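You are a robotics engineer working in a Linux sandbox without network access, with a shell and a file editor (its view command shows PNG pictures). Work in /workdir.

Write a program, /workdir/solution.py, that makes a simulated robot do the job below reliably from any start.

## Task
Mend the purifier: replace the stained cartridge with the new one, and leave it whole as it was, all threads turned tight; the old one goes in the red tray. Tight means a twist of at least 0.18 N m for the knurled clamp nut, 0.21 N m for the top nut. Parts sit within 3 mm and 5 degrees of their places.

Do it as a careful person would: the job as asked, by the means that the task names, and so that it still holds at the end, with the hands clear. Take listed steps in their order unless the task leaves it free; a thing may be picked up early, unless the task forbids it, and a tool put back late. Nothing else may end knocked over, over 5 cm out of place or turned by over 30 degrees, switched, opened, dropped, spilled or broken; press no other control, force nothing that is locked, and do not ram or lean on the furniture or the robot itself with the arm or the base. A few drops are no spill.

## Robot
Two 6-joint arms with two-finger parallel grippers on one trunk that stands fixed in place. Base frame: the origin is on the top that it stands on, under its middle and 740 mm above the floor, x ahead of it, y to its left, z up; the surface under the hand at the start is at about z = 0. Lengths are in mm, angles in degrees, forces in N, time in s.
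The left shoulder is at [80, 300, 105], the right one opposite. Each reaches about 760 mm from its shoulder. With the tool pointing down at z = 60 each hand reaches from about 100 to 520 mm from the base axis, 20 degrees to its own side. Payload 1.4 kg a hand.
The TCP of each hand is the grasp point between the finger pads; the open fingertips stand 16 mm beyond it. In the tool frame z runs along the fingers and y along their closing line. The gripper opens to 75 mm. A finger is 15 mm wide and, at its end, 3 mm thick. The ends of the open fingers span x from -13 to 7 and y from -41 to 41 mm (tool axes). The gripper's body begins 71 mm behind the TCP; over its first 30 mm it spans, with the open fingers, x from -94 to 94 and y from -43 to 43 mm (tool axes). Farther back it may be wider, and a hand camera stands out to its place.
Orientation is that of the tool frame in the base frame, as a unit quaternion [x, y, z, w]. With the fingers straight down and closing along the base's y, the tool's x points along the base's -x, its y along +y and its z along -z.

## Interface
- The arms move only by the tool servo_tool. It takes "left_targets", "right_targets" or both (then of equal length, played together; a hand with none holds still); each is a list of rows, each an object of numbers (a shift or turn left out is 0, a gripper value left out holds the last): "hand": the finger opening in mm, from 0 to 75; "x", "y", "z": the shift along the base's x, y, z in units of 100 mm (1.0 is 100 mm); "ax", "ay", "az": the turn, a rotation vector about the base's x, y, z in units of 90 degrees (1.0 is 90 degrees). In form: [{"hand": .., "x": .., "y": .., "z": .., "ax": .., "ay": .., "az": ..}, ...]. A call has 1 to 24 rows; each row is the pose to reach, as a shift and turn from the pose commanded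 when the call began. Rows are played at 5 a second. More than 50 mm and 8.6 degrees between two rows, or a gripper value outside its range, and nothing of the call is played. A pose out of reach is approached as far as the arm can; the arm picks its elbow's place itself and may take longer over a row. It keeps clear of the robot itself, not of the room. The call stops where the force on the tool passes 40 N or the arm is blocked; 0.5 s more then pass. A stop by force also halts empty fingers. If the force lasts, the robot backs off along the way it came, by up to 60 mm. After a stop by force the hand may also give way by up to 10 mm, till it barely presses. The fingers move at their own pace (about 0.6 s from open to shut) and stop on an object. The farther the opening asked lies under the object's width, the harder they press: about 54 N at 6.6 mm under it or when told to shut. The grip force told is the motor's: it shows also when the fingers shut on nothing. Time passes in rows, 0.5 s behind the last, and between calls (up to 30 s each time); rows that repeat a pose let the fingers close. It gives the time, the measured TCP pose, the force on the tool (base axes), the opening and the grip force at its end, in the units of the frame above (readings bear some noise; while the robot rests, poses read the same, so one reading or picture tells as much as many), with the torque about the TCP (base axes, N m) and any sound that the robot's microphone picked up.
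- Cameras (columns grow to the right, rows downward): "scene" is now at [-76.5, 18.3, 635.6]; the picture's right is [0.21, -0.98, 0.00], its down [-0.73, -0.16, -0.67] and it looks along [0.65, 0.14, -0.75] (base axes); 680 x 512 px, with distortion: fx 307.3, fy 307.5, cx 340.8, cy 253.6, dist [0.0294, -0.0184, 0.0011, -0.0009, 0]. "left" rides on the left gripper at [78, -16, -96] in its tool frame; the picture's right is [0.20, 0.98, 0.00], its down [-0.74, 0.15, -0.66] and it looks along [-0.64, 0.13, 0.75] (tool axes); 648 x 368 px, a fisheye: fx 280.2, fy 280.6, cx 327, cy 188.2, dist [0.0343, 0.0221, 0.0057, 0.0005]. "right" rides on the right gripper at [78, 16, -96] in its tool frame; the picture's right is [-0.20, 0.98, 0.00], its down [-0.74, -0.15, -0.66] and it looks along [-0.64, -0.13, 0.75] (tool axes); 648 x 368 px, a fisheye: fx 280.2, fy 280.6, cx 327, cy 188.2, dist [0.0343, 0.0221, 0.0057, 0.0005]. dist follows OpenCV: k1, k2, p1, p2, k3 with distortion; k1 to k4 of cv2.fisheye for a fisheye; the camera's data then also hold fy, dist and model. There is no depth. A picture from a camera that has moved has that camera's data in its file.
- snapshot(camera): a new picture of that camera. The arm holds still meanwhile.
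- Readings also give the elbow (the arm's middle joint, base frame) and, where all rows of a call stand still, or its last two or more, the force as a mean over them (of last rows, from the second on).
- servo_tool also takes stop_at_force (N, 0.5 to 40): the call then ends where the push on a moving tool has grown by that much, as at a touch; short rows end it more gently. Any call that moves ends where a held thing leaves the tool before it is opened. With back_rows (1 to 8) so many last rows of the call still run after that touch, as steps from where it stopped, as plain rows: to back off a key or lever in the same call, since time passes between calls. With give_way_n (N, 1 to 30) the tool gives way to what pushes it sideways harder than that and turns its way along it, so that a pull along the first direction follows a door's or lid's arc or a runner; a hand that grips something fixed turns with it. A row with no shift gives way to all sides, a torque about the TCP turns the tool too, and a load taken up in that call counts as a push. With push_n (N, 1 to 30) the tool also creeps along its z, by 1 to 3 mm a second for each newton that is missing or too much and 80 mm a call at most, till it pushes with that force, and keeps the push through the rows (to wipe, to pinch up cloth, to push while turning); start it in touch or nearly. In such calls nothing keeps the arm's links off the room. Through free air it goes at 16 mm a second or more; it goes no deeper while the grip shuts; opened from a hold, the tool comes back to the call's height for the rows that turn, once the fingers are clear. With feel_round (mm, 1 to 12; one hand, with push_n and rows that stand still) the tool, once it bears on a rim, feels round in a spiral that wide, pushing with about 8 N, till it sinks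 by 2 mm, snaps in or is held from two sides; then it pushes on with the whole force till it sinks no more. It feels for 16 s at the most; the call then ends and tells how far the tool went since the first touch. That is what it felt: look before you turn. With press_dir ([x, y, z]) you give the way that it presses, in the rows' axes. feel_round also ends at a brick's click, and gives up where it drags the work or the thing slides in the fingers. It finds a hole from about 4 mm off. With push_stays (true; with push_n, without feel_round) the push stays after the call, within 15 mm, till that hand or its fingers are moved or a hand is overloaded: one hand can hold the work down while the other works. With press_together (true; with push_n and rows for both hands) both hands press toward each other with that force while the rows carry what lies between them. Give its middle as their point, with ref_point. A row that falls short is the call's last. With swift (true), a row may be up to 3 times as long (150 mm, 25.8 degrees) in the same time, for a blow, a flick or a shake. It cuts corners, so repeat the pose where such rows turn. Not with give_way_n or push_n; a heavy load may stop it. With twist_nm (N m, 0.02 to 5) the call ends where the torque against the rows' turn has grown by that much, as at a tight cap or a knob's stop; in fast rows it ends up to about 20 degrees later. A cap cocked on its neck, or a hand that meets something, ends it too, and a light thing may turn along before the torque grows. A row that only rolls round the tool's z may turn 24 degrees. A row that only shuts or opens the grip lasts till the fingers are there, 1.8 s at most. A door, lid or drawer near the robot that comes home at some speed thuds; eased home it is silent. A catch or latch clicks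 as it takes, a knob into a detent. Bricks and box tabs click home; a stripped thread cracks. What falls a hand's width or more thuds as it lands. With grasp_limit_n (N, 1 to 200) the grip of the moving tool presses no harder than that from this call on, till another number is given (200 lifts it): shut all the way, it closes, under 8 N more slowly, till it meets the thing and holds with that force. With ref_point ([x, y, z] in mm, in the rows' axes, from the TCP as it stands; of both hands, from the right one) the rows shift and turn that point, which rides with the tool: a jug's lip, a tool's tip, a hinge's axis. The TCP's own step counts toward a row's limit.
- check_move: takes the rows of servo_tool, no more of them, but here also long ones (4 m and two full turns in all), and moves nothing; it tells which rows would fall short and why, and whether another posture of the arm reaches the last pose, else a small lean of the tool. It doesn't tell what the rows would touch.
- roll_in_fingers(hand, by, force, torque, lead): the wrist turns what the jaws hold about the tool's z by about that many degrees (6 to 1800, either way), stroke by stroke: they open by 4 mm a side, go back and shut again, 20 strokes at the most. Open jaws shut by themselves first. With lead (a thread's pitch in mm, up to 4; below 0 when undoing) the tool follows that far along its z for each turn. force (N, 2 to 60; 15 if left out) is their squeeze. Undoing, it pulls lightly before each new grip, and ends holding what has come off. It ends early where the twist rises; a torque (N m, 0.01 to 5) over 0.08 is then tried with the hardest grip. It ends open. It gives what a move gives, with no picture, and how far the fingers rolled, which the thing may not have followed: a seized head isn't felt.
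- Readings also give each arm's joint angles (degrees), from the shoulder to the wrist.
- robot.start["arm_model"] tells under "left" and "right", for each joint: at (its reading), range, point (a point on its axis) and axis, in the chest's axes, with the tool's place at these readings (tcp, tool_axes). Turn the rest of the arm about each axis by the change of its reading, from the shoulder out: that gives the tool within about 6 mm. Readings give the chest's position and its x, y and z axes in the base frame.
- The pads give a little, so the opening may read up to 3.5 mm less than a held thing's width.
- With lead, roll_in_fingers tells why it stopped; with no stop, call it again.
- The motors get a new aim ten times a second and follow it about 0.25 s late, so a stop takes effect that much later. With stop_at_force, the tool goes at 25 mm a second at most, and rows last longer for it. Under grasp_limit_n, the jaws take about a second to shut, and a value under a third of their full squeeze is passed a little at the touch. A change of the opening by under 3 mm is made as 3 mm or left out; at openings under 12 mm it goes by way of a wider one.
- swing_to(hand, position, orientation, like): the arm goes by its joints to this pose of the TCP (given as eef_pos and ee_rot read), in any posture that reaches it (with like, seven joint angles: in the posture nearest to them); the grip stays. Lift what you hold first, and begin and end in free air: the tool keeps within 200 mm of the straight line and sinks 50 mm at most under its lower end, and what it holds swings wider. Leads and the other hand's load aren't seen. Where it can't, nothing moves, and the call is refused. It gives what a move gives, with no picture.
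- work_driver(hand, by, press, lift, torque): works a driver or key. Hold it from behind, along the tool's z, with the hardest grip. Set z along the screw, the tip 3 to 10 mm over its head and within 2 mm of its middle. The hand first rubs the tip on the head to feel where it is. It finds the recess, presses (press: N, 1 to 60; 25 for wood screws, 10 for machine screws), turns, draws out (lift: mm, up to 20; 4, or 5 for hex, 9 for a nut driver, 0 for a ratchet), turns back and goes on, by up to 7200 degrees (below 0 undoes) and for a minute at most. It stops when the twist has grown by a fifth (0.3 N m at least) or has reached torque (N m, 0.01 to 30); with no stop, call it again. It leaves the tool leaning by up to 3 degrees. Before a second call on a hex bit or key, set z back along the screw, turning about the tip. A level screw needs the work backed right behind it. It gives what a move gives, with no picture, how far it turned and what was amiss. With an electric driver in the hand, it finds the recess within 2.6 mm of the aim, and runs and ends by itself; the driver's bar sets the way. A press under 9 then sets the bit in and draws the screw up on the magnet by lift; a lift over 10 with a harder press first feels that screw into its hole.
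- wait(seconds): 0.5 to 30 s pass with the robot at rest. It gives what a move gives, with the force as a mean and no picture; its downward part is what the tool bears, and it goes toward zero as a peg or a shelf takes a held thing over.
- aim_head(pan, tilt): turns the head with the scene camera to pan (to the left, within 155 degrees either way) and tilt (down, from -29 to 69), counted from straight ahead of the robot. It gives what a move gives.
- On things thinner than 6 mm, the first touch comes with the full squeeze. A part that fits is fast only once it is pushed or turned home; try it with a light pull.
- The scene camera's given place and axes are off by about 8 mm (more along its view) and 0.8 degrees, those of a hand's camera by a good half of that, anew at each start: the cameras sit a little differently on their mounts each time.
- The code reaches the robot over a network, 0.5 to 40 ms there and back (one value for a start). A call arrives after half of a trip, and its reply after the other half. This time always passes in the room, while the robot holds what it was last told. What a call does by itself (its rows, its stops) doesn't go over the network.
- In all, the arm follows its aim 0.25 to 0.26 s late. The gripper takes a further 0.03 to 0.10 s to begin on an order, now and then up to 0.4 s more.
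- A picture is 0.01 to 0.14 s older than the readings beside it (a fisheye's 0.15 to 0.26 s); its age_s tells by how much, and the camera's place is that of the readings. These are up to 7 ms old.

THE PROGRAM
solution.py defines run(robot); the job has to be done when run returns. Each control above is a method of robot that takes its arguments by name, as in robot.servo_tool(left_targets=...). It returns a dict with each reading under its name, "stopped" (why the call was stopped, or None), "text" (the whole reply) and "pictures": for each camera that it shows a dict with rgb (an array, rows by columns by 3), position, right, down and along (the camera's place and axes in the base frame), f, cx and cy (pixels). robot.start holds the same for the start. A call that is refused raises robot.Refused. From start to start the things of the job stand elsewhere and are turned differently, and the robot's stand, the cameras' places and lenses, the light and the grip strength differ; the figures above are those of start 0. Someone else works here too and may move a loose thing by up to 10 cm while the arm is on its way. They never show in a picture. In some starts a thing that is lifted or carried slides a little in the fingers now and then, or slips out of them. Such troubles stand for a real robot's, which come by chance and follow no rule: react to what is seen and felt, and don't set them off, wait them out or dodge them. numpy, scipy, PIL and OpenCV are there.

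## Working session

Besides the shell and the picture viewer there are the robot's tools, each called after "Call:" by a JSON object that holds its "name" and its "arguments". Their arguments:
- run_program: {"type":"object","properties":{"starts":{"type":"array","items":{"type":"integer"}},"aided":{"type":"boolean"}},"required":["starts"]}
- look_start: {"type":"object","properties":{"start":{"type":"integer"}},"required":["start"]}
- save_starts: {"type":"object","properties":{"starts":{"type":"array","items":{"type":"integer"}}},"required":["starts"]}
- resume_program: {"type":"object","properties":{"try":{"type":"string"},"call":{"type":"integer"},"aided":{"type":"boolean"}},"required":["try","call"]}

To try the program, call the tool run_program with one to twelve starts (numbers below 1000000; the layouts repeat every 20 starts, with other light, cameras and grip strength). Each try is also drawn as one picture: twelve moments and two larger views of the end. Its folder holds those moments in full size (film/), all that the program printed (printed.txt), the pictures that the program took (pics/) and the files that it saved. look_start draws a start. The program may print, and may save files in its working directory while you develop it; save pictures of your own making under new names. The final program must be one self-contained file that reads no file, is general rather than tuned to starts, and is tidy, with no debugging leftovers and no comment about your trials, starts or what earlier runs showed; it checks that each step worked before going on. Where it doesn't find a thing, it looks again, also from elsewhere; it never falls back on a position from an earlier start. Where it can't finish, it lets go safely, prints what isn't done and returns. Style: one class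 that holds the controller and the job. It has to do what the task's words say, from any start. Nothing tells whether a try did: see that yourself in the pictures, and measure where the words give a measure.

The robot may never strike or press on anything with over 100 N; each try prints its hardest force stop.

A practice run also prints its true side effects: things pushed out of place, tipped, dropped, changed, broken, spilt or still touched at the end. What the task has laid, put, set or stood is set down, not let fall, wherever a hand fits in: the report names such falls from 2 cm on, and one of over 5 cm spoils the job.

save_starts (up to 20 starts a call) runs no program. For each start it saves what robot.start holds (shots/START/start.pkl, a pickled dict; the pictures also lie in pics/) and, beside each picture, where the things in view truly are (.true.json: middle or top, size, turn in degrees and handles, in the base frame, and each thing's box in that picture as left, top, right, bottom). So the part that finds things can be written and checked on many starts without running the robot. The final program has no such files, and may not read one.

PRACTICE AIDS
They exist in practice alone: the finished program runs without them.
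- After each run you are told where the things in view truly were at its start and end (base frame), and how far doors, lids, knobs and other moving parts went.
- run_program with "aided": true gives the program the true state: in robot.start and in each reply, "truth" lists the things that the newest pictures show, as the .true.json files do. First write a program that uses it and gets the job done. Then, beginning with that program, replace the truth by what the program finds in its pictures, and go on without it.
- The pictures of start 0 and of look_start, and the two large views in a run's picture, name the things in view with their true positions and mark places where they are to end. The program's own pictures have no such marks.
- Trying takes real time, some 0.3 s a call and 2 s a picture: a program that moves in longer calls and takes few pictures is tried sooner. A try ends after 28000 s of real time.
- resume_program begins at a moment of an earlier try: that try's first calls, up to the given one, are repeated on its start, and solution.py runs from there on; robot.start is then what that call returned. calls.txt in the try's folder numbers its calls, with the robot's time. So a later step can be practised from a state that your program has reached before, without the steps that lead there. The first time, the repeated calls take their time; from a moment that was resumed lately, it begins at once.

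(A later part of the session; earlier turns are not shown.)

```bash
cd /workdir; cat src/e_arm.py src/f_class.py
```

```text
# ---------------------------------------------------------------- the arms

JOINTS = [0, 1, 3, 4, 5, 6]
# An arm's error is a sum of joint offsets, sag of four joints, an offset of the tool, an offset
# of the base, and play that holds only near the present posture. These are their deviations.
PLAY = np.array([0.8, 0.8, 0.8, 0.3, 0.3, 0.3])
ERROR_SPREAD = np.r_[0.7, 0.7, 0.7, 1.5, 1.5, 2.5, [0.6] * 4, [1.5] * 3, [0.4] * 3, 12, 12, 2, 1.5, PLAY]


def make_arm(start, hand):
    model, chest = start["arm_model"][hand], np.array(start["chest position"])
    tool = pose(np.array(model["tcp"]) + chest)
    tool[:3, :3] = Rotation.from_matrix(np.array(model["tool_axes"]).T).as_matrix()
    points = np.array(model["point"])[JOINTS] + chest
    return Record(rest=np.array(model["at"])[JOINTS], limits=np.array(model["range"])[JOINTS], tool=tool,
                  points=points, axes=unit(np.array(model["axis"])[JOINTS]), base=points[0] * [1, 1, 0],
                  side=1 if hand == "left" else -1, mount=MOUNTS[hand], joints=np.array(model["at"])[JOINTS],
                  error=np.zeros(len(ERROR_SPREAD)), doubt=np.diag(ERROR_SPREAD ** 2))


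def forward(arm, joints):
    """The tool's pose at these joint angles, with a point on each joint's axis and that axis."""
    chain, points, axes = np.eye(4), np.empty((6, 3)), np.empty((6, 3))
    for k, (point, axis, angle) in enumerate(zip(arm.points, arm.axes, joints - arm.rest)):
        points[k], axes[k] = chain[:3, :3] @ point + chain[:3, 3], chain[:3, :3] @ axis
        step = pose(point, axis * angle)
        step[:3, 3] -= step[:3, :3] @ point
        chain = chain @ step
    return chain @ arm.tool, points, axes


def error_slopes(tool, points, axes):
    """How each term of the arm's error shifts and turns the tool; the first six are the joints'."""
    slopes = np.zeros((6, len(ERROR_SPREAD)))
    slopes[:3, :6], slopes[3:, :6] = np.radians(np.cross(axes, tool[:3, 3] - points)).T, axes.T
    levers = tool[:3, 3] - 100 * tool[:3, 2] - points
    load = axes[:, 1] * levers[:, 0] - axes[:, 0] * levers[:, 1]
    slopes[:, 6:10] = slopes[:, 1:5] * load[1:5] / [300, 300, 100, 100]
    slopes[:3, 10:13] = slopes[3:, 13:16] = tool[:3, :3]
    slopes[:3, 16:19], slopes[:, 20:] = np.eye(3), np.eye(6)
    slopes[[0, 1, 5], 19] = np.radians(-tool[1, 3]), np.radians(tool[0, 3] - 280), 1
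    return slopes


def true_tool(arm, joints):
    """Where the tool is believed to be at these joint readings, with the error and its slopes."""
    tool, points, axes = forward(arm, joints)
    slopes = error_slopes(tool, points, axes)
    error = slopes[:, :-6] @ arm.error[:-6] + play_kept(joints - arm.joints) * arm.error[-6:]
    return Record(pose=nudged(tool, error, tool[:3, 3]), error=error, slopes=slopes, points=points)


def solve_joints(arm, target, guess=None, margin=2.0):
    """The joint readings that truly put the tool at the target, or None if it is out of reach."""
    joints = np.array([-bearing(target[:3, 3] - arm.base), 0, 90, 60, 90, 0] if guess is None else guess, float)
    weights = np.array([1, 1, 1, 3.5, 3.5, 3.5])
    for _ in range(16):
        tool = true_tool(arm, joints)
        turn = np.degrees(cv2.Rodrigues(target[:3, :3] @ tool.pose[:3, :3].T)[0][:, 0])
        miss = weights * np.r_[target[:3, 3] - tool.pose[:3, 3], turn]
        if norm(miss) < 0.2:
            room = np.minimum(joints - arm.limits[:, 0], arm.limits[:, 1] - joints)
            return joints if room.min() > margin else None
        slopes = weights[:, None] * tool.slopes[:, :6]
        step = np.linalg.solve(slopes.T @ slopes + 0.01 * np.eye(6), slopes.T @ miss)
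        joints += step * min(1, 35 / np.abs(step).max())
    return None


def play_kept(travel):
    """The play found in one posture says less the farther the joints turn from it."""
    return np.exp(-norm(travel) / 40)


def track_joints(arm, joints):
    kept = np.r_[np.ones(len(arm.error) - 6), np.full(6, play_kept(joints - arm.joints))]
    arm.joints, arm.error = joints, arm.error * kept
    arm.doubt = arm.doubt * np.outer(kept, kept) + np.diag((1 - kept ** 2) * ERROR_SPREAD ** 2)


def learn_error(arm, slopes, change, covariance):
    """A Kalman update from a fit that moved the tool by this change and left this covariance."""
    before = slopes @ arm.doubt @ slopes.T
    gain = arm.doubt @ slopes.T @ inv(before)
    arm.error = arm.error + gain @ change
    arm.doubt = arm.doubt - gain @ (before - covariance) @ gain.T


def hand_pose(point, heading, pitch):
    """The tool with its grip point here, its fingers down and leaning by pitch toward the heading."""
    return pose(point, [0, 0, heading]) @ pose(turn=[0, 180 - pitch, 0]) @ pose(-GRIP_POINT)


def heading_of(tool):
    return bearing(tool[:3, 1]) - 90


def grip_of(name, pitch):
    """The pose in tool axes of an upright part that is gripped at this pitch."""
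    return inv(hand_pose((PARTS[name].height / 2 - PARTS[name].grip) * UP, 0, pitch))


def holding_upright(grip, middle, heading):
    """The tool's pose that has a part with this grip upright with its middle here."""
    return pose(middle, [0, 0, heading - heading_of(inv(grip))]) @ inv(grip)


def wide_for(name):
    return min(75.0, 2 * PARTS[name].radius + 22)


def lifted(transform, height):
    return pose(height * UP) @ transform


def hand_spheres(arm, opening):
    """Spheres (x, y, z, radius) that cover the hand: those of the fingers, and those of the rest."""
    finger = np.array([[1, 1, 9, 6], [-3, 2, -3, 9], [-8, 4, -20, 12], [-26, 4, -24, 10], [-6, 12, -48, 15],
                       [-42, 9, -50, 14], [-78, 10, -72, 15]]) + [0, opening / 2, 0, 0]
    body = [[x, y, -88, 20] for x in (-74, -35, 5) for y in (-45, 0, 45)]
    body += [[0, 0, -135, 36], [0, 0, -185, 42], [45, 0, -125, 22], [84, -17 * arm.side, -104, 30]]
    return np.vstack([finger, finger * [1, -1, 1, 1]]), np.array(body, float)


def clearances(tools, spheres, obstacles):
    """For each of the tool's poses, how far the spheres stay from the obstacles."""
    centres = np.array([moved(tool, spheres[:, :3]) for tool in tools])
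    gaps = [solid.distance(local) for placed, solids in obstacles for local in [moved(inv(placed), centres)]
            for solid in solids]
    return (np.min(gaps, axis=0) - spheres[:, 3]).min(1)


def steps_between(first, last, length, angle):
    """Poses on the straight way from the first to the last, no farther apart than length and angle."""
    shift, turn = last[:3, 3] - first[:3, 3], turn_of(last @ inv(first))
    count = int(max(norm(shift) / length, norm(turn) / angle)) + 1
    return [nudged(first, np.r_[shift, turn] * k / count, first[:3, 3]) for k in range(1, count + 1)]


def joint_steps(arm, first, last, length, angle):
    """Like steps_between, along the straight way in joint angles."""
    count = 1
    while True:
        tools = [true_tool(arm, joints).pose for joints in np.linspace(first, last, count + 1)]
        excess = max(max(norm(b[:3, 3] - a[:3, 3]) / length, norm(turn_of(b @ inv(a))) / angle)
                     for a, b in zip(tools, tools[1:]))
        if excess <= 1:
            return tools[1:]
        count = int(count * excess) + 1


# ---------------------------------------------------------------- the job

class Mender:
    """Drives the robot through the job. A step that goes wrong raises RuntimeError and is tried again."""

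    def __init__(self, robot):
        self.robot, self.reading = robot, dict(robot.start)
        self.arms = {hand: make_arm(robot.start, hand) for hand in HANDS}
        self.aims = {hand: self.read_pose(hand) for hand in HANDS}
        self.purifier = self.tray = self.leaflet = self.held = None
        self.stack = ["old cartridge", "disc", "clamp nut", "housing", "top nut"]
        self.loose = {}
        self.spots = np.zeros((0, 3))

    # ------------------------------------------------------------ moving

    def call(self, control, **arguments):
        reply = getattr(self.robot, control)(**arguments)
        self.reading.update(reply)
        for hand, arm in self.arms.items():
            track_joints(arm, np.array(self.reading[hand + "_joint angles"])[JOINTS])
        return reply

    def read_pose(self, hand):
        result = pose(self.reading[hand + "_eef_pos"])
        result[:3, :3] = Rotation.from_quat(self.reading[hand + "_ee_rot"]).as_matrix()
        return result

    def opening(self, hand):
        return self.reading[hand + "_gripper_width"]

    def tool(self, hand):
        """Where the hand truly is, as far as known."""
        arm, read = self.arms[hand], self.read_pose(hand)
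        return nudged(read, true_tool(arm, arm.joints).error, read[:3, 3])

    def play(self, hand, targets, openings=None, touching=False, **options):
        """Pass through these true poses, one a row; openings maps rows to finger openings.

        A hand that is touching something is off its aim, so its rows count from the aim, not the reading."""
        arm, joints = self.arms[hand], self.arms[hand].joints
        aims = []
        for target in targets:
            joints = solve_joints(arm, target, joints, margin=-3)
            if joints is None:
                raise RuntimeError(f"the {hand} hand can't reach")
            aims.append(nudged(target, -true_tool(arm, joints).error, target[:3, 3]))
        origin = self.aims[hand] if touching else self.read_pose(hand)
        for first in range(0, len(aims), 24):
            rows = []
            for index, aim in enumerate(aims[first:first + 24], first):
                change = np.r_[(aim[:3, 3] - origin[:3, 3]) / 100, turn_of(aim @ inv(origin)) / 90]
                rows.append(dict(zip(("x", "y", "z", "ax", "ay", "az"), change.tolist())))
                if openings and index in openings:
                    rows[-1]["hand"] = float(openings[index])
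            reply = self.call("servo_tool", **{hand + "_targets": rows}, **options)
            origin = self.aims[hand] = self.read_pose(hand) if reply["stopped"] else aim
            if reply["stopped"]:
                return reply["stopped"]
        return None

    def slide(self, hand, target, step=25.0, **options):
        """Go straight to the target by so many mm a row."""
        return self.play(hand, [*steps_between(self.tool(hand), target, step, 6), target], **options)

    def settle(self, hand, target, tolerance=0.6):
        """Go straight to the target through free air, and make up for the arm's sag."""
        for _ in range(3):
            miss = inv(target) @ self.tool(hand)
            if norm(miss[:3, 3]) < tolerance and norm(turn_of(miss)) < tolerance:
                break
            if self.slide(hand, target):
                raise RuntimeError(f"the {hand} hand was stopped")

    def set_fingers(self, hand, opening, **options):
        self.call("servo_tool", **{hand + "_targets": [{"hand": float(opening)}]}, **options)

    def obstacles(self, hand, ignored=()):
        """What this hand must keep clear of; ignored may name loose parts, the "stack" and the "tray"."""
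        other = self.tool("right" if hand == "left" else "left")
        things = [(np.eye(4), MAST), (other, [box([-95, -65, -230], [110, 65, 15], None)]),
                  (pose(self.arms[hand].base), ARM_BASE)]
        things += [(placed, PARTS[name].solids) for name, placed in self.loose.items() if name not in ignored]
        if self.purifier is not None:
            tower = [] if "stack" in ignored else [cylinder(30, 0, 152 if "top nut" in self.stack else ROD_TIP, None)]
            things.append((self.purifier, [FOOT, *SPOUTS, *tower]))
        if self.tray is not None and "tray" not in ignored:
            things.append((self.tray, TRAY))
        if self.leaflet is not None:
            things.append((self.leaflet, LEAFLET))
        return things

    def room(self, hand, tools, opening, ignored=(), load=None):
        """For each pose, the gap between the hand with its load and the things round it."""
        fingers, body = hand_spheres(self.arms[hand], opening)
        spheres = np.vstack([fingers, body])
        if load:
            points = moved(load.grip, np.vstack([solid.core[::6] for solid in PARTS[load.name].solids]))
            spheres = np.vstack([spheres, np.c_[points, np.zeros(len(points))]])
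        above_table = clearances(tools, body, [(np.eye(4), [box([-900, -900, -500], [900, 900, 8], None)])])
        return np.minimum(clearances(tools, spheres, self.obstacles(hand, ignored)), above_table)

    def waypoints(self, hand, tool, joints, height, draw_in):
        """Joint angles that rise from this pose toward the height, and then perhaps draw the hand in."""
        arm, points = self.arms[hand], [joints]
        for rise in np.arange(20, height - tool[2, 3] + 20, 20):
            higher = solve_joints(arm, lifted(tool, rise), points[-1])
            if higher is None:
                break
            points = [joints, higher]
        if draw_in:
            outward = tool[:3, 3] * [1, 1, 0] - arm.base
            place = arm.base + unit(outward) * np.clip(norm(outward), 260, 330) + height * UP
            points.append(solve_joints(arm, hand_pose(place, bearing(outward), 38)))
        return [point for point in points if point is not None]

    def travel(self, hand, goal, opening=None):
        """Go to the goal by the lowest route that keeps clear of everything."""
        arm, start = self.arms[hand], self.tool(hand)
        end = solve_joints(arm, goal, margin=0)
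        if end is None:
            raise RuntimeError(f"the {hand} hand can't reach")
        load, routes = self.held if self.held and self.held.hand == hand else None, []
        for height, draw_in in ((0, False), (150, False), (210, False), (280, False), (290, True)):
            route = self.waypoints(hand, start, arm.joints, height, draw_in)
            route += self.waypoints(hand, goal, end, height, draw_in)[::-1]
            tools = [start] + [tool for a, b in zip(route, route[1:]) for tool in joint_steps(arm, a, b, 15, 8)]
            gaps = self.room(hand, tools, max(opening or 0, self.opening(hand)), load=load)
            way = np.r_[0, np.cumsum([norm(b[:3, 3] - a[:3, 3]) for a, b in zip(tools, tools[1:])])]
            wanted = np.minimum(28, np.minimum(gaps[0] + 0.15 * way, gaps[-1] + 0.15 * (way[-1] - way)))
            routes.append((np.min(gaps - wanted), route))
            if routes[-1][0] > -2:
                break
        _, route = max(routes, key=lambda option: option[0])
        tools = [tool for a, b in zip(route, route[1:]) for tool in joint_steps(arm, a, b, 40, 7.5)]
        if self.play(hand, [*tools, goal], None if opening is None else {0: opening}):
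            raise RuntimeError(f"the {hand} hand was stopped on its way")
        self.settle(hand, goal, 3.0)
        if norm(self.tool(hand)[:3, 3] - goal[:3, 3]) > 8:
            raise RuntimeError(f"the {hand} hand fell short")

    def lookout(self, hand, azimuth=10.0, turn=0.0, reach=215.0):
        """A pose above everything from which the hand's camera overlooks the table."""
        arm = self.arms[hand]
        place = moved(pose(arm.base, [0, 0, arm.side * azimuth]), [reach, 0, 190])
        return hand_pose(place, arm.side * (azimuth + turn), 16 + (reach - 215) / 15)

    def rest(self, hand):
        if norm(self.tool(hand)[:3, 3] - self.lookout(hand)[:3, 3]) > 30:
            self.travel(hand, self.lookout(hand), 75)

    # ------------------------------------------------------------ seeing

    def look(self, camera):
        picture = self.call("snapshot", camera=camera)["pictures"][camera]
        if camera == "scene":
            return make_view(picture, given_pose(picture))
        tool = self.tool(camera)
        return make_view(picture, tool @ self.arms[camera].mount, tool, self.opening(camera))

    def calibrate(self, hand):
        """Find how the camera sits on the hand from where the fingers show in its picture."""
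        arm, fits = self.arms[hand], []
        for opening in (75, 45, 60):
            self.set_fingers(hand, opening)
            view = self.look(hand)
            edges = finger_edges(view)
            prior = spread([2.5, 2.5, 6], 0.3, view.pose)
            fit = fit_edges(view, lambda *_: edges, view.tool, prior, view.pose[:3, 3], (24, 12, 12, 8, 5, 3, 2, 2))
            if fit.support > 0.7:
                fits.append(inv(fit.pose) @ view.pose)
        if not fits:
            raise RuntimeError(f"the {hand} camera doesn't show the fingers")
        change = np.mean([np.r_[fit[:3, 3] - arm.mount[:3, 3], turn_of(fit @ inv(arm.mount))] for fit in fits], 0)
        arm.mount = nudged(arm.mount, change, arm.mount[:3, 3])

    def purifier_solids(self):
        if "housing" in self.stack:
            return FRAME[:2] + FRAME[4:] + [solid for name in self.stack[3:] for solid in seated(name)]
        return FRAME + [solid for name in self.stack for solid in seated(name)]

    def screens(self, view, ignored=()):
        """The known things that may hide others in this view."""
        things = [(placed, PARTS[name].solids) for name, placed in self.loose.items() if name not in ignored]
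        if self.purifier is not None and "stack" not in ignored:
            things.append((self.purifier, self.purifier_solids()))
        if self.held and view.tool is not None and self.held.name not in ignored:
            things.append((self.tool(self.held.hand) @ self.held.grip, PARTS[self.held.name].solids))
        return things

    def sight_purifier(self, hand, view):
        """Correct the arm's error, and the view's pose with it, by where the purifier shows."""
        arm = self.arms[hand]
        slopes = true_tool(arm, arm.joints).slopes
        prior = slopes @ arm.doubt @ slopes.T
        reach = 60 if np.trace(prior[:3, :3]) > 40 else 16
        screens = [screen for screen in self.screens(view, ["stack"])
                   if norm(screen[0][:2, 3] - view.pose[:2, 3]) < norm(self.purifier[:2, 3] - view.pose[:2, 3]) + 60]
        fit = fit_body(view, self.purifier_solids(), self.purifier, prior, screens, view.tool[:3, 3],
                       (reach, 12, 8, 5, 3, 2, 2))
        if fit.support < 0.5 or fit.count < 50:
            return False
        learn_error(arm, slopes, -fit.change, fit.covariance)
        view.tool = self.tool(hand)
        view.pose = view.tool @ arm.mount
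        return True

    def measure_grip(self, view):
        """Find how the held part now sits in the fingers."""
        held, size = self.held, PARTS[self.held.name]
        if self.opening(held.hand) < size.width - 5:
            self.held = None
            raise RuntimeError(f"the {held.name} slipped out of the fingers")
        pivot, fits = moved(view.tool, GRIP_POINT), []
        for swing, doubt in ((0, 1.5), (0, 8), (-15, 8), (15, 8), (-35, 10), (35, 10)):
            start = nudged(view.tool @ held.grip, np.r_[0, 0, 0, swing * view.tool[:3, 1]], pivot)
            fits.append(fit_body(view, size.solids, start, spread([4, 1, 4], [1, doubt, 1], view.tool), pivot=pivot))
            if fits[-1].support > 0.65:
                break
        best = max(fits, key=lambda fit: fit.support)
        if best.support > 0.4:
            held.grip = inv(view.tool) @ best.pose
        return best.support > 0.4

    def floor_at(self, point):
        """The height of what a thing would rest on here; None off the table or under the leaflet."""
        point = point * [1, 1, 0]
        if not (40 < point[0] < 620 and abs(point[1]) < 620):
            return None
        if self.leaflet is not None and LEAFLET[0].distance(moved(inv(self.leaflet), point)) < -15:
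            return None
        if self.purifier is not None and FOOT.distance(moved(inv(self.purifier), point + 11 * UP)) < 0:
            return 23.0
        return 2.0

    def spot_part(self, name, view):
        """Look for a loose part in this view and note where it is."""
        last = self.loose.get(name)
        fits = find_body(view, PARTS[name].solids, stances_of(name), self.floor_at, self.screens(view, [name]), last)
        if not fits or fits[0].score < 0.45:
            return False
        middle, axis = fits[0].pose[:3, 3], fits[0].pose[:3, 2]
        if abs(axis[2]) > 0.7:
            self.loose[name] = pose(middle)
        else:
            axis = -axis if last is not None and axis @ last[:3, 2] < 0 else axis
            self.loose[name] = pose(middle, [0, 0, bearing(axis)]) @ pose(turn=[0, 90, 0])
        return True

    def spot_tray(self, view):
        stances = [pose(turn=[0, 0, yaw]) for yaw in range(0, 180, 15)]
        fits = find_body(view, TRAY, stances, self.floor_at, self.screens(view), self.tray)
        if not fits or fits[0].score < 0.6:
            return False
        self.tray = pose(fits[0].pose[:3, 3] * [1, 1, 0], [0, 0, bearing(fits[0].pose[:3, 0])])
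        return True

    def spot_purifier(self, view):
        solids = seated("top nut") + seated("housing") + [FOOT]
        fits = find_body(view, solids, [pose(turn=[0, 0, yaw]) for yaw in range(0, 180, 15)], self.floor_at)
        if not fits or fits[0].score < 0.55:
            return False
        self.purifier = pose(fits[0].pose[:3, 3] * [1, 1, 0], [0, 0, bearing(fits[0].pose[:3, 0])])
        return True

    def viewpoints(self):
        """Views of the table from one place after another."""
        free = [hand for hand in HANDS if not self.held or self.held.hand != hand]
        for hand in free:
            self.rest(hand)
        yield from (self.look(camera) for camera in ("scene", *free))
        for pan in (25, -25, 0):
            self.call("aim_head", pan=pan, tilt=52)
            yield self.look("scene")
        for azimuth, turn in ((-25, 0), (-50, -30), (-30, 45), (35, 15), (10, -60)):
            for hand in free:
                self.travel(hand, self.lookout(hand, azimuth, turn), 75)
                view = self.look(hand)
                if self.purifier is not None:
                    self.sight_purifier(hand, view)
                yield view
                self.rest(hand)

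    def seek(self, name, spot):
        if not any(spot(view) for view in self.viewpoints()):
            raise RuntimeError(f"the {name} is nowhere to be seen")

    def seek_part(self, name):
        self.seek(name, lambda view: self.spot_part(name, view))

    def survey(self):
        """Calibrate the hands, find the things of the job and map the bare table."""
        self.call("aim_head", pan=0, tilt=52)
        for hand in HANDS:
            self.slide(hand, pose([-70, 0, 25]) @ self.tool(hand), 35)
            self.travel(hand, self.lookout(hand))
            self.calibrate(hand)
        self.seek("purifier", self.spot_purifier)
        view = self.look("scene")
        self.leaflet = find_leaflet(view)
        grid = np.stack([*np.mgrid[60:561:10, -540:541:10], np.zeros((51, 109))], -1)
        bare = cv2.medianBlur(bare_table(view, grid)[0].astype(np.uint8), 3)
        margin = 10 * cv2.distanceTransform(np.pad(bare, 1), cv2.DIST_L2, 5)[1:-1, 1:-1]
        self.spots = grid[::2, ::2][margin[::2, ::2] >= 50]
        if not self.spot_tray(view):
            self.seek("red tray", self.spot_tray)
        if not self.spot_part("new cartridge", view):
            self.seek_part("new cartridge")
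        for hand in HANDS:
            self.face_purifier(hand)
            self.rest(hand)

    def face_purifier(self, hand):
        """Take this hand's bearings on the purifier from a safe distance."""
        arm = self.arms[hand]
        toward = self.purifier[:3, 3] - arm.base
        for turn, back in ((0, 110), (20, 110), (-20, 60)):
            self.travel(hand, self.lookout(hand, arm.side * bearing(toward), turn, np.clip(norm(toward) - back, 215, 330)))
            if self.sight_purifier(hand, self.look(hand)):
                return
        raise RuntimeError(f"the {hand} camera doesn't make out the purifier")
```

```bash
cd /workdir; cat src/g_handle.py; cat dev/dbg.py dev/fake.py dev/t6.py dev/build.py dev/T.py dev/r1.py
```

```text
    # ------------------------------------------------------------ planning

    def on_rod(self, name):
        """A place: where the part's middle is, how far it is lifted from there, and what it may be near."""
        size = PARTS[name]
        return Record(middle=self.purifier[:3, 3] + (size.seat + size.height / 2) * UP,
                      rise=ROD_TIP + 14 - size.seat, ignored=["stack", name], turning=size.lead > 0)

    def on_table(self, name, middle):
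        return Record(middle=middle, rise=PARTS[name].grip + 32, ignored=[name], turning=False)

    def in_tray(self, name):
        return Record(middle=self.tray[:3, 3] + (TRAY_FLOOR + PARTS[name].height / 2) * UP,
                      rise=55, ignored=["tray", name], turning=False)

    def swing(self, hand, name, grip, middle, heading):
        """The headings between which the hand can turn a nut here."""
        arm, ends = self.arms[hand], []
        for sense in (-1, 1):
            joints, reached = None, heading
            for trial in heading + sense * np.arange(0, 81, 8):
                tool = holding_upright(grip, middle + 10 * UP, trial)
                joints = solve_joints(arm, tool, joints, margin=4)
                if joints is None or self.room(hand, [lifted(tool, -10)], 45, ["stack", name])[0] < 10:
                    break
                reached = trial
            ends.append(reached)
        return ends

    def plan_place(self, hand, name, grip, place):
        """The best heading for having the part upright at the place: the tool's pose and a cost, or None."""
        arm, best = self.arms[hand], None
        outward = place.middle * [1, 1, 0] - arm.base
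        for offset in sorted(range(-165, 181, 15), key=abs) if norm(outward) < 600 else []:
            if best and best.cost < abs(offset) / 10:
                break
            tool = holding_upright(grip, place.middle, bearing(outward) + offset)
            if moved(tool, [0, 0, 100])[:2] @ unit(outward)[:2] < tool[:2, 3] @ unit(outward)[:2] - 45:
                continue
            joints = solve_joints(arm, tool, margin=4)
            if joints is None or solve_joints(arm, lifted(tool, place.rise), joints) is None:
                continue
            tools = [lifted(tool, rise) for rise in np.linspace(0, place.rise, 4)]
            gap = self.room(hand, tools, wide_for(name), place.ignored).min()
            cost = abs(offset) / 10 + max(0, 30 - gap) ** 2 / 40
            if gap > 3 and (not best or cost < best.cost):
                best = Record(hand=hand, grip=grip, tool=tool, cost=cost)
        if best:
            best.cost += max(0, norm(outward) - 330) / 25
        if best and place.turning:
            first, last = self.swing(hand, name, grip, place.middle, heading_of(best.tool))
            best.cost += 2000 / (last - first + 1) - 12
        return best

    def plan_carry(self, name, *places):
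        """The hand, grip and tool pose at the first place that suit all the places best, or None."""
        options = []
        for hand in HANDS:
            for pitch in (20, 26, 32, 38, 44, 14):
                plans, cost = [], abs(pitch - 20) / 3
                for place in places:
                    if all(plans) and all(cost < option[0] for option in options):
                        plans.append(self.plan_place(hand, name, grip_of(name, pitch), place))
                        cost += plans[-1].cost if plans[-1] else np.inf
                if len(plans) == len(places) and all(plans):
                    options.append((cost, plans[0]))
        return min(options, key=lambda option: option[0])[1] if options else None

    def plan_parking(self, hand, name, grip, toward):
        """A bare spot of the table for the part, clear of everything and on the way toward a point."""
        size, spots = PARTS[name], self.spots
        gaps = clearances([pose(spot + 15 * UP) for spot in spots], np.zeros((1, 4)), self.obstacles(hand, [name]))
        reach = norm(spots - self.arms[hand].base, axis=1)
        costs = (np.maximum(0, 100 + size.radius - gaps) / 6 + np.maximum(0, np.abs(reach - 310) - 40) / 8
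                 + norm(spots[:, :2] - toward[:2], axis=1) / 70)
        best = None
        for index in [k for k in np.argsort(costs) if gaps[k] > size.radius + 35 and 190 < reach[k] < 480][:40]:
            if best and best.cost < costs[index] + 2:
                break
            place = self.on_table(name, spots[index] + size.height / 2 * UP)
            plan = self.plan_place(hand, name, grip, place)
            if plan and (not best or plan.cost + costs[index] < best.cost):
                best = Record(place=place, tool=plan.tool, cost=plan.cost + costs[index])
        return best

    def plan_standing(self, name):
        """A grip on a lying part from which a quarter turn about the closing line stands it up, or None."""
        size, lying, options = PARTS[name], self.loose[name], []
        for hand in HANDS:
            for down in (lying[:3, 2], -lying[:3, 2]):
                point = lying[:3, 3] - down * max(0, size.height / 2 - 16) + 2 * UP
                for pitch in (38, 32, -42, -50, -58):
                    tool = hand_pose(point, bearing(down * pitch), pitch)
                    joints = solve_joints(self.arms[hand], tool, margin=4)
                    if joints is None or solve_joints(self.arms[hand], lifted(tool, 70), joints) is None:
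                        continue
                    gap = self.room(hand, [lifted(tool, rise) for rise in (0, 25, 50)], wide_for(name), [name]).min()
                    grip = inv(tool) @ pose(lying[:3, 3], [0, 0, bearing(down)]) @ pose(turn=[0, -90, 0])
                    parking = self.plan_parking(hand, name, grip, self.purifier[:3, 3]) if gap > 3 else None
                    if parking:
                        cost = parking.cost + max(0, 30 - gap) ** 2 / 40 + np.abs(joints[4:] - [90, 0]).sum() / 30
                        options.append(Record(hand=hand, grip=grip, tool=tool, cost=cost))
        return min(options, key=lambda option: option.cost, default=None)

    # ------------------------------------------------------------ taking and setting down

    def begin(self, plan, rise, name):
        """Bring the planned hand, open, above its part; the other one makes way."""
        self.rest("right" if plan.hand == "left" else "left")
        self.travel(plan.hand, lifted(plan.tool, rise), wide_for(name))

    def shut(self, hand, name, grip):
        self.set_fingers(hand, 0, grasp_limit_n=200 if PARTS[name].lead else 35)
        if abs(self.opening(hand) - PARTS[name].width) > 4:
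            self.set_fingers(hand, wide_for(name))
            raise RuntimeError(f"the fingers missed the {name}")
        self.held = Record(name=name, hand=hand, grip=grip)

    def let_go(self, rise):
        """Open the fingers and lift them clear."""
        hand, name, self.held = self.held.hand, self.held.name, None
        self.set_fingers(hand, wide_for(name))
        self.slide(hand, lifted(self.tool(hand), rise), 12)

    def take(self, name, plan):
        """Close in on a loose part, looking on the way, and lift it. False if it has to be planned anew."""
        hand, planned, rise = plan.hand, self.loose[name], PARTS[name].grip + 32
        self.begin(plan, rise, name)
        for height, allowed in ((rise, 30), (0, 7)):
            before = self.loose[name]
            seen = self.spot_part(name, self.look(hand))
            change = inv(before) @ self.loose[name]
            if not seen or norm(change[:3, 3]) > allowed or tilt_of(change) > 15:
                self.slide(hand, lifted(self.tool(hand), rise - height))
                if not seen:
                    self.seek_part(name)
                return False
            target = self.loose[name] @ inv(planned) @ plan.tool
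            if height:
                self.settle(hand, lifted(target, height), 2.0)
            self.settle(hand, target, 2.0 if height else 0.8)
        self.shut(hand, name, plan.grip)
        del self.loose[name]
        self.slide(hand, lifted(target, rise), 12)
        self.measure_grip(self.look(hand))
        return True

    def press_down(self, hand, target, deepest):
        """Sink to the target and on till the hand stops following; how far above the target it bears."""
        for depth in np.arange(2, deepest + 1, 4):
            self.slide(hand, lifted(target, -depth), 4, touching=depth > 2)
            height = self.tool(hand)[2, 3] - target[2, 3]
            if height + depth > 2.5:
                return height
        return -np.inf

    def set_down(self, place, heading):
        """Stand the held part at the place, which it is already above, and let go."""
        hand, name = self.held.hand, self.held.name
        target = holding_upright(self.held.grip, place.middle, heading)
        self.settle(hand, lifted(target, 7), 1.5)
        if not -9 < self.press_down(hand, target, 12) < 6:
            self.slide(hand, lifted(target, place.rise))
            return False
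        self.loose[name] = pose((self.tool(hand) @ self.held.grip)[:3, 3])
        self.let_go(place.rise)
        return True

    def park(self, toward):
        """Stand the held part on a bare spot of the table."""
        hand, name = self.held.hand, self.held.name
        for attempt in range(6):
            plan = self.plan_parking(hand, name, self.held.grip, toward)
            if plan is None:
                break
            self.travel(hand, lifted(plan.tool, plan.place.rise))
            view = self.look(hand)
            self.measure_grip(view)
            patch = plan.place.middle * [1, 1, 0] + np.vstack([circle(radius, 0, 24) for radius in (10, 25, 40)])
            bare, seen = bare_table(view, patch, self.screens(view))
            if (attempt > 2 or bare.sum() >= 0.85 * seen.sum()) and self.set_down(plan.place, heading_of(plan.tool)):
                return
            self.spots = self.spots[norm(self.spots - plan.place.middle * [1, 1, 0], axis=1) > 60]
        raise RuntimeError(f"there is no room to set the {name} down")

    def pick_up(self, name, destination):
        """Get a loose part upright into a hand that can take it to the destination."""
        for _ in range(8):
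            if tilt_of(self.loose[name]) > 45:
                plan, ready = self.plan_standing(name), False
            else:
                source = self.on_table(name, self.loose[name][:3, 3])
                plan = self.plan_carry(name, source, destination)
                plan, ready = plan or self.plan_carry(name, source), plan is not None
            if plan is None:
                raise RuntimeError(f"no hand can get at the {name}")
            if self.take(name, plan):
                if ready:
                    return
                self.park(destination.middle)
        raise RuntimeError(f"the {name} could not be picked up")

    # ------------------------------------------------------------ working on the rod

    def grip_on_rod(self, name, plan):
        """Grip the topmost part of the purifier."""
        hand, top = plan.hand, PARTS[name].seat + PARTS[name].height
        rise = max(ROD_TIP, top) + 22 - top + PARTS[name].grip
        while solve_joints(self.arms[hand], lifted(plan.tool, rise)) is None:
            rise -= 4
        self.begin(plan, rise, name)
        for height in (rise, 0):
            if not self.sight_purifier(hand, self.look(hand)) and height:
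                raise RuntimeError("the purifier is not made out")
            if height:
                self.settle(hand, lifted(plan.tool, height), 2.0)
            self.settle(hand, plan.tool, 2.0 if height else 0.6)
        self.shut(hand, name, plan.grip)

    def stroke(self, middle, first, last, bias, regrip, **options):
        """Turn the held nut from one heading to the other, leaning on it upward by bias mm.

        With regrip the fingers first open and go back. Gives the nut's new middle and how far the hand is above it."""
        hand, grip, size = self.held.hand, self.held.grip, PARTS[self.held.name]
        heading = first + wrapped(heading_of(self.aims[hand]) - first)
        targets, openings = [], {}
        if regrip:
            heading = (first + last) / 2 + wrapped(heading_of(self.tool(hand)) - (first + last) / 2)
            back = np.linspace(heading, first, int(abs(heading - first) / 22) + 2)
            targets = [holding_upright(grip, middle, turn) for turn in (heading, *back, first, first)]
            openings = {1: size.width + 10, len(targets) - 1: 0}
        forth = np.linspace(first, last, int(abs(last - first) / options.pop("pace", 22)) + 2)[1:]
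        targets += [holding_upright(grip, middle + (bias + size.lead * (turn - first) / 360) * UP, turn)
                    for turn in (*forth, last)]
        stopped = self.play(hand, targets, openings, touching=True, swift=True, **options)
        turned = (first + last) / 2 + wrapped(heading_of(self.tool(hand)) - (first + last) / 2) - first
        middle = middle + size.lead * turned / 360 * UP
        return Record(middle=middle, stopped=stopped, turned=turned, lift=(self.tool(hand) @ grip)[2, 3] - middle[2])

    def unscrew(self, name, heading):
        """Turn the gripped nut back, pulling lightly, till it comes away."""
        hand, middle = self.held.hand, self.on_rod(name).middle
        first, last = self.swing(hand, name, self.held.grip, middle, heading)
        start, total = heading, 0.0
        while total < 12 * 360:
            stroke = self.stroke(middle, first if total else heading, last, 8, total > 0)
            middle, total = stroke.middle, total + max(stroke.turned, 20)
            self.brief(f"stroke {total:.0f} lift {stroke.lift:.1f}", hand)
            if stroke.lift > 4.5:
                return
        raise RuntimeError(f"the {name} doesn't come off")

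    def pull_off(self, name, *destinations):
        """Get the topmost part off the rod and into a hand; whether that hand reaches the destinations."""
        place = self.on_rod(name)
        plan = self.plan_carry(name, place, *destinations)
        plan, ready = plan or self.plan_carry(name, place), plan is not None
        if plan is None:
            raise RuntimeError(f"no hand can get at the {name}")
        self.grip_on_rod(name, plan)
        hand, heading = plan.hand, heading_of(plan.tool)
        if PARTS[name].lead:
            self.unscrew(name, heading)
            middle = (self.tool(hand) @ plan.grip)[2, 3] * UP + place.middle * [1, 1, 0]
            self.slide(hand, holding_upright(plan.grip, middle + 2 * UP, heading_of(self.tool(hand))))
            turn = wrapped(heading - heading_of(self.tool(hand)))
            self.play(hand, [holding_upright(plan.grip, middle + (2 + 4 * share) * UP, heading - turn * (1 - share))
                             for share in np.linspace(0, 1, int(abs(turn) / 7) + 2)])
        self.stack.remove(name)
        if self.slide(hand, lifted(plan.tool, place.rise), 12):
            raise RuntimeError(f"the {name} sticks")
        self.measure_grip(self.look(hand))
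        return ready

    def align(self, height, heading):
        """Bring the held part upright onto the rod's axis with its underside at this height."""
        held = self.held
        middle = self.purifier[:3, 3] + (height + PARTS[held.name].height / 2) * UP
        for attempt in range(4):
            view = self.look(held.hand)
            self.measure_grip(view)
            self.sight_purifier(held.hand, view)
            target = holding_upright(held.grip, middle, heading)
            miss = (self.tool(held.hand) @ held.grip)[:3, 3] - middle
            self.settle(held.hand, target, 0.4)
            if norm(miss[:2]) < 0.8 and abs(miss[2]) < 2:
                break


# ---------------- development harness
import pickle, time, base64, sys
np.set_printoptions(precision=1, suppress=True, linewidth=190)
class Dev(Mender):
    n=0; shots=0; log=None; tag=''
    def say(self,*a,show=False):
        if self.log is None: self.log=open('log.txt','w')
        line=f"[{self.n} t{self.reading['clock']:.0f}] "+' '.join(str(np.round(x,2)) if isinstance(x,(float,np.floating)) else str(x) for x in a)
        self.log.write(line+'\n'); self.log.flush()
        if show: print(line)
    def call(self,control,**k):
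        r=Mender.call(self,control,**k); self.n+=1
        extra={a:b for a,b in r.items() if not a.startswith(('left_','right_','chest','head','text','clock','stopped','truth','pictures','taken','left joints','right joints'))}
        if r.get('stopped') or extra: self.say('  !',control,r.get('stopped'),extra)
        return r
    def state(self): return {k:v for k,v in self.__dict__.items() if k not in('robot','log','reading')}
    def checkpoint(self,tag):
        pickle.dump(self.state(),open(f'state{self.n}.pkl','wb')); self.say('checkpoint',tag)
    def look(self,camera):
        v=Mender.look(self,camera); p=self.reading['pictures'][camera]
        pickle.dump(dict(pic=p,camera=camera,pose=v.pose,tool=v.tool,opening=v.opening,state=self.state(),reading={a:b for a,b in self.reading.items() if a!='pictures'}),open(f'v{self.n}.pkl','wb'))
        return v
    def sight_purifier(self,hand,view):
        a=view.tool.copy(); ok=Mender.sight_purifier(self,hand,view); self.say('  sight',hand,ok,view.tool[:3,3]-a[:3,3],turn_of(view.tool@inv(a)),LAST[0]); return ok
    def measure_grip(self,view):
        a=view.tool@self.held.grip; ok=Mender.measure_grip(self,view); b=view.tool@self.held.grip
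        self.say('  grip',self.held.name,ok,(b[:3,3]-a[:3,3])@pose(turn=[0,0,heading_of(view.tool)])[:3,:3],turn_of(b@inv(a))@view.tool[:3,:3],LAST[0],'w',view.opening); return ok
    def spot_part(self,name,view):
        ok=Mender.spot_part(self,name,view); self.say('  spot',name,ok,self.loose[name][:3,3] if ok else '',self.loose[name][:3,2] if ok else '',LAST[1]); return ok
    def spot_tray(self,view):
        ok=Mender.spot_tray(self,view); self.say('  spot tray',ok,self.tray[:3,3] if ok else '',LAST[1]); return ok
    def brief(self,tag,hand,show=False):
        l=self.reading; T=self.tool(hand); o=self.purifier[:3,3]
        at=(T@self.held.grip)[:3,3]-o-UP*PARTS[self.held.name].height/2 if self.held else moved(T,GRIP_POINT)-o
        self.say(tag,at,'hd',round(heading_of(T),1),'F',l[hand+'_ft_force'],'T',l[hand+'_ft_torque'],'w',l[hand+'_gripper_width'],show=show)
LAST=['','']
_fit_edges,_find_body=fit_edges,find_body
def fit_edges(*a,**k):
    f=_fit_edges(*a,**k); LAST[0]=f's{f.support:.2f} n{f.count}'; return f
def find_body(*a,**k):
    f=_find_body(*a,**k); LAST[1]=[f'{x.score:.2f}/{x.support:.2f}' for x in f]; return f
def make(robot):
    m=Dev(robot)
    if STATE:
        s=pickle.loads(base64.b64decode(STATE)); m.__dict__.update(s)
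    return m
"a kinematic stand-in for the robot, with true poses in place of vision, to test the planning"
from T import *
class FakeRobot:
    class Refused(Exception): pass
    def __init__(s,n):
        s.start={k:v for k,v in pickle.load(open(f'/workdir/shots/{n}/start.pkl','rb')).items()}
        s.arms={h:make_arm(s.start,h) for h in HANDS}; s.r=dict(s.start); s.T={h:readpose(s.start,h) for h in HANDS}; s.trace=[]; s.t=0
    def servo_tool(s,swift=False,**k):
        for h in HANDS:
            if h+'_targets' not in k: continue
            rows=k[h+'_targets']; assert len(rows)<=24; o=s.T[h]; a=s.arms[h]; s.t+=.5
            for row in rows:
                T=nudged(o,np.array([row.get(c,0)*f for c,f in zip(("x","y","z","ax","ay","az"),(100,100,100,90,90,90))]),o[:3,3]); m=3 if swift else 1
                assert norm(T[:3,3]-s.T[h][:3,3])<50*m and norm(turn_of(T@inv(s.T[h])))<8.6*m,'row too long'
                q=solve_joints(a,T,a.joints,margin=-.5); assert q is not None,'limit'
                a.joints=q; s.T[h]=T; s.t+=.2
                if 'hand' in row: s.r[h+'_gripper_width']=row['hand'] or s.width; s.t+=.5
                s.trace.append((h,T))
            s.r[h+'_eef_pos']=T[:3,3].tolist(); s.r[h+'_ee_rot']=Rotation.from_matrix(T[:3,:3]).as_quat().tolist(); s.r[h+'_joint angles']=np.insert(q,2,0).tolist()
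        return dict(s.r,stopped=None)
    def aim_head(s,**k): return dict(s.r,stopped=None)
def truths(n):
    T={}
    for f in glob.glob(f'/workdir/shots/{n}/pics/*.true.json'):
        for t in json.load(open(f))['things']: T[t['name']]=t
    return T
class Fake(Mender):
    def __init__(s,n):
        Mender.__init__(s,FakeRobot(n)); T=truths(n); s.notes=[]; s.worst=(99,'')
        s.P=pose(np.array(T['top nut']['centre'])*[1,1,0],[0,0,T['top nut']['yaw']])
        s.tr=pose(np.array(T['red tray']['centre'])*[1,1,0],[0,0,T['red tray']['yaw']])
        c=T['new cartridge']; s.c=pose(c['centre']) if c['centre'][2]>30 else pose(c['centre'],[0,0,c['yaw']+90])@pose(turn=[0,90,0])
        t=T['purifier leaflet']; s.L=pose(np.array(t['centre'])*[1,1,0],[0,0,t['yaw']+90])@pose([-96,0,0],[0,36,0]); s.b=np.array(T['spare board']['centre'])
    def survey(s):
        for hand in HANDS:
            s.slide(hand, pose([-70, 0, 25]) @ s.tool(hand), 35); s.travel(hand, s.lookout(hand))
        s.purifier,s.tray,s.leaflet=s.P,s.tr,s.L; s.loose['new cartridge']=s.c
        g=np.stack([*np.mgrid[120:521:20,-420:501:20],np.zeros((21,47))],-1).reshape(-1,3)
        gap=clearances([pose(p+5*UP) for p in g],np.zeros((1,4)),[o for o in s.obstacles('left') if o[0][2,3]<100]+[(pose(s.b*[1,1,0]),[box([-45,-45,0],[45,45,8],None)]),(s.P@pose(turn=[0,0,bearing(s.P[:3,3]+[76,0,0])-bearing(s.P[:3,0])]),[box([0,-30,0],[120,30,50],None)])])
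        s.spots=g[gap>50]
        for hand in HANDS: s.face_purifier(hand); s.rest(hand)
    def look(s,c): return Record(tool=s.tool(c) if c!='scene' else None)
    def sight_purifier(s,*a): return True
    def measure_grip(s,*a): return True
    def spot_part(s,*a): return True
    def spot_tray(s,*a): return True
    def screens(s,*a): return []
    def brief(s,*a,**k): pass
    def say(s,*a,**k): pass
    def checkpoint(s,*a): pass
    def press_down(s,hand,target,deepest): s.slide(hand,target); return 0
    def shut(s,hand,name,grip):
        s.robot.width=PARTS[name].width; Mender.shut(s,hand,name,grip); T=s.tool(hand)
        s.notes.append(f"{name[:3]}:{hand[0]}{np.degrees(np.arcsin(-T[2,0])):.0f}/{wrapped(heading_of(T)-bearing(T[:3,3]-s.arms[hand].base)):.0f}")
    def unscrew(s,name,heading):
        hand,middle=s.held.hand,s.on_rod(name).middle; a,b=s.swing(hand,name,s.held.grip,middle,heading); s.notes.append(f'sw{b-a:.0f}')
        s.stroke(middle,heading,b,8,False); s.stroke(middle+8*UP,a,b,8,True)
    def let_go(s,rise):
        T=s.tool(s.held.hand); s.notes.append(f"@{T[0,3]:.0f},{T[1,3]:.0f}"); Mender.let_go(s,rise)
    def travel(s,hand,goal,opening=None):
        k=len(s.robot.trace); a=s.tool(hand); Mender.travel(s,hand,goal,opening); tools=[a]+[T for h,T in s.robot.trace[k:]]
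        tools=[t for a,b in zip(tools,tools[1:]) for t in steps_between(a,b,10,5)]
        g=s.room(hand,tools,s.opening(hand),load=s.held if s.held and s.held.hand==hand else None)
        if g.min()<s.worst[0]: s.worst=(round(g.min(),1),len(s.notes),round(g[0]),round(g[-1]))
import T as _T
_T.bare_table=lambda *a:(np.ones(3,bool),np.ones(3,bool))
from fake import *
import traceback
for n in [int(a) for a in sys.argv[1:]] or range(20):
    m=Fake(n); t=time.time()
    try:
        m.survey()
        if tilt_of(m.c)>45: m.take('new cartridge',m.plan_standing('new cartridge')); m.park(m.P[:3,3])
        for name in m.stack[:0:-1]: m.pull_off(name); m.park(m.P[:3,3])
        ok=m.pull_off('old cartridge',m.in_tray('old cartridge')); m.notes.append(str(ok)); m.held=None
        p=m.plan_carry('new cartridge',m.on_table('new cartridge',m.loose['new cartridge'][:3,3]),m.on_rod('new cartridge')); m.notes.append(str(p is not None))
    except Exception as e: m.notes.append('FAIL '+repr(e)+traceback.format_exc().splitlines()[-5][-60:])
    print(n,' '.join(m.notes),m.worst,f'{time.time()-t:.0f}s',flush=True)
"build.py [experiment.py [state.pkl]] -> solution.py"
import sys,glob,base64
src=''.join(open(f).read() for f in sorted(glob.glob('/workdir/src/[a-z]_*.py')))
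if len(sys.argv)>1:
    st=base64.b64encode(open(sys.argv[2],'rb').read()).decode() if len(sys.argv)>2 else ''
    src+=open('/workdir/dev/dbg.py').read()+f'\nSTATE={st!r}\n'+open(sys.argv[1]).read()
compile(src,'solution.py','exec'); open('/workdir/solution.py','w').write(src); print(len(src.splitlines()),'lines')
"offline helpers on top of the sources"
import sys,pickle,glob,json,os,time
src=''.join(open(f).read() for f in sorted(glob.glob('/workdir/src/[a-z]_*.py')))
exec(compile(src,'/workdir/dev/_all.py','exec')); open('/workdir/dev/_all.py','w').write(src)
np.set_printoptions(precision=2, suppress=True, linewidth=170)
from mont import mont
def readpose(l,h):
    T=pose(l[h+'_eef_pos']); T[:3,:3]=Rotation.from_quat(l[h+'_ee_rot']).as_matrix(); return T
def overlay(view,items,S=2,box=None,flip=None):
    im=cv2.resize(np.clip(view.image[:,:,::-1],0,255).astype('uint8'),None,fx=S,fy=S,interpolation=cv2.INTER_CUBIC)
    for edges,T in items:
        for e in edges:
            q,n,w=match_edge(view,e,T,2); uv=pixels(view,moved(T,e.points)); ok=(w>.2)&(np.abs(np.sum((uv-q)*n,1))<1)
            for p,o in zip(uv,ok): cv2.circle(im,tuple(np.int32((p+.5)*S)),1,(0,255,0) if o else (255,0,255),-1)
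    if box: im=im[box[1]*S:box[3]*S,box[0]*S:box[2]*S]
    return im[::-1,::-1].copy() if (view.lens.fisheye if flip is None else flip) else im
PAL=dict(table=(40,70,110),wood=(120,200,200),white=(255,255,255),black=(0,0,0),blue=(255,0,0),slate=(255,255,0),orange=(0,140,255),brass=(0,255,0),red=(0,0,255))
def classes(view):
    im=sum(view.colours[k][...,None]*np.array(PAL.get(k,(255,0,255))) for k in view.colours).astype('uint8')
    return im[::-1,::-1].copy() if view.lens.fisheye else im
def run(robot):
    m=make(robot); t=time.time()
    m.survey(); m.checkpoint('survey')
    m.say('purifier',m.purifier[:3,3],'tray',m.tray[:3,3],'new',m.loose['new cartridge'][:3,3],'spots',len(m.spots),'wall',time.time()-t,show=True)
    for h in HANDS: m.say(h,m.arms[h].mount[:3,3]-MOUNTS[h][:3,3],m.arms[h].error[:20],show=True)
    h='left'; arm=m.arms[h]; out=[]
    for r in (150,175,200,225,250):
      for z in (12,80,150):
        for off,pitch in ((0,20),(0,35),(60,20),(-60,20),(-60,35)):
            az=-60; T=hand_pose(moved(pose(arm.base,[0,0,az]),[r,0,z]),az+off,pitch); q=solve_joints(arm,T)
            if q is None: continue
            aim=nudged(T,-true_tool(arm,q).error,T[:3,3]); o=m.read_pose(h)
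            row=dict(zip(("x","y","z","ax","ay","az"),np.r_[(aim[:3,3]-o[:3,3])/100,turn_of(aim@inv(o))/90].tolist()))
            rep=robot.check_move(left_targets=[row]); out.append((r,z,off,pitch,q,{k:v for k,v in rep.items() if k!='pictures'}))
    pickle.dump(out,open('check.pkl','wb'))
```

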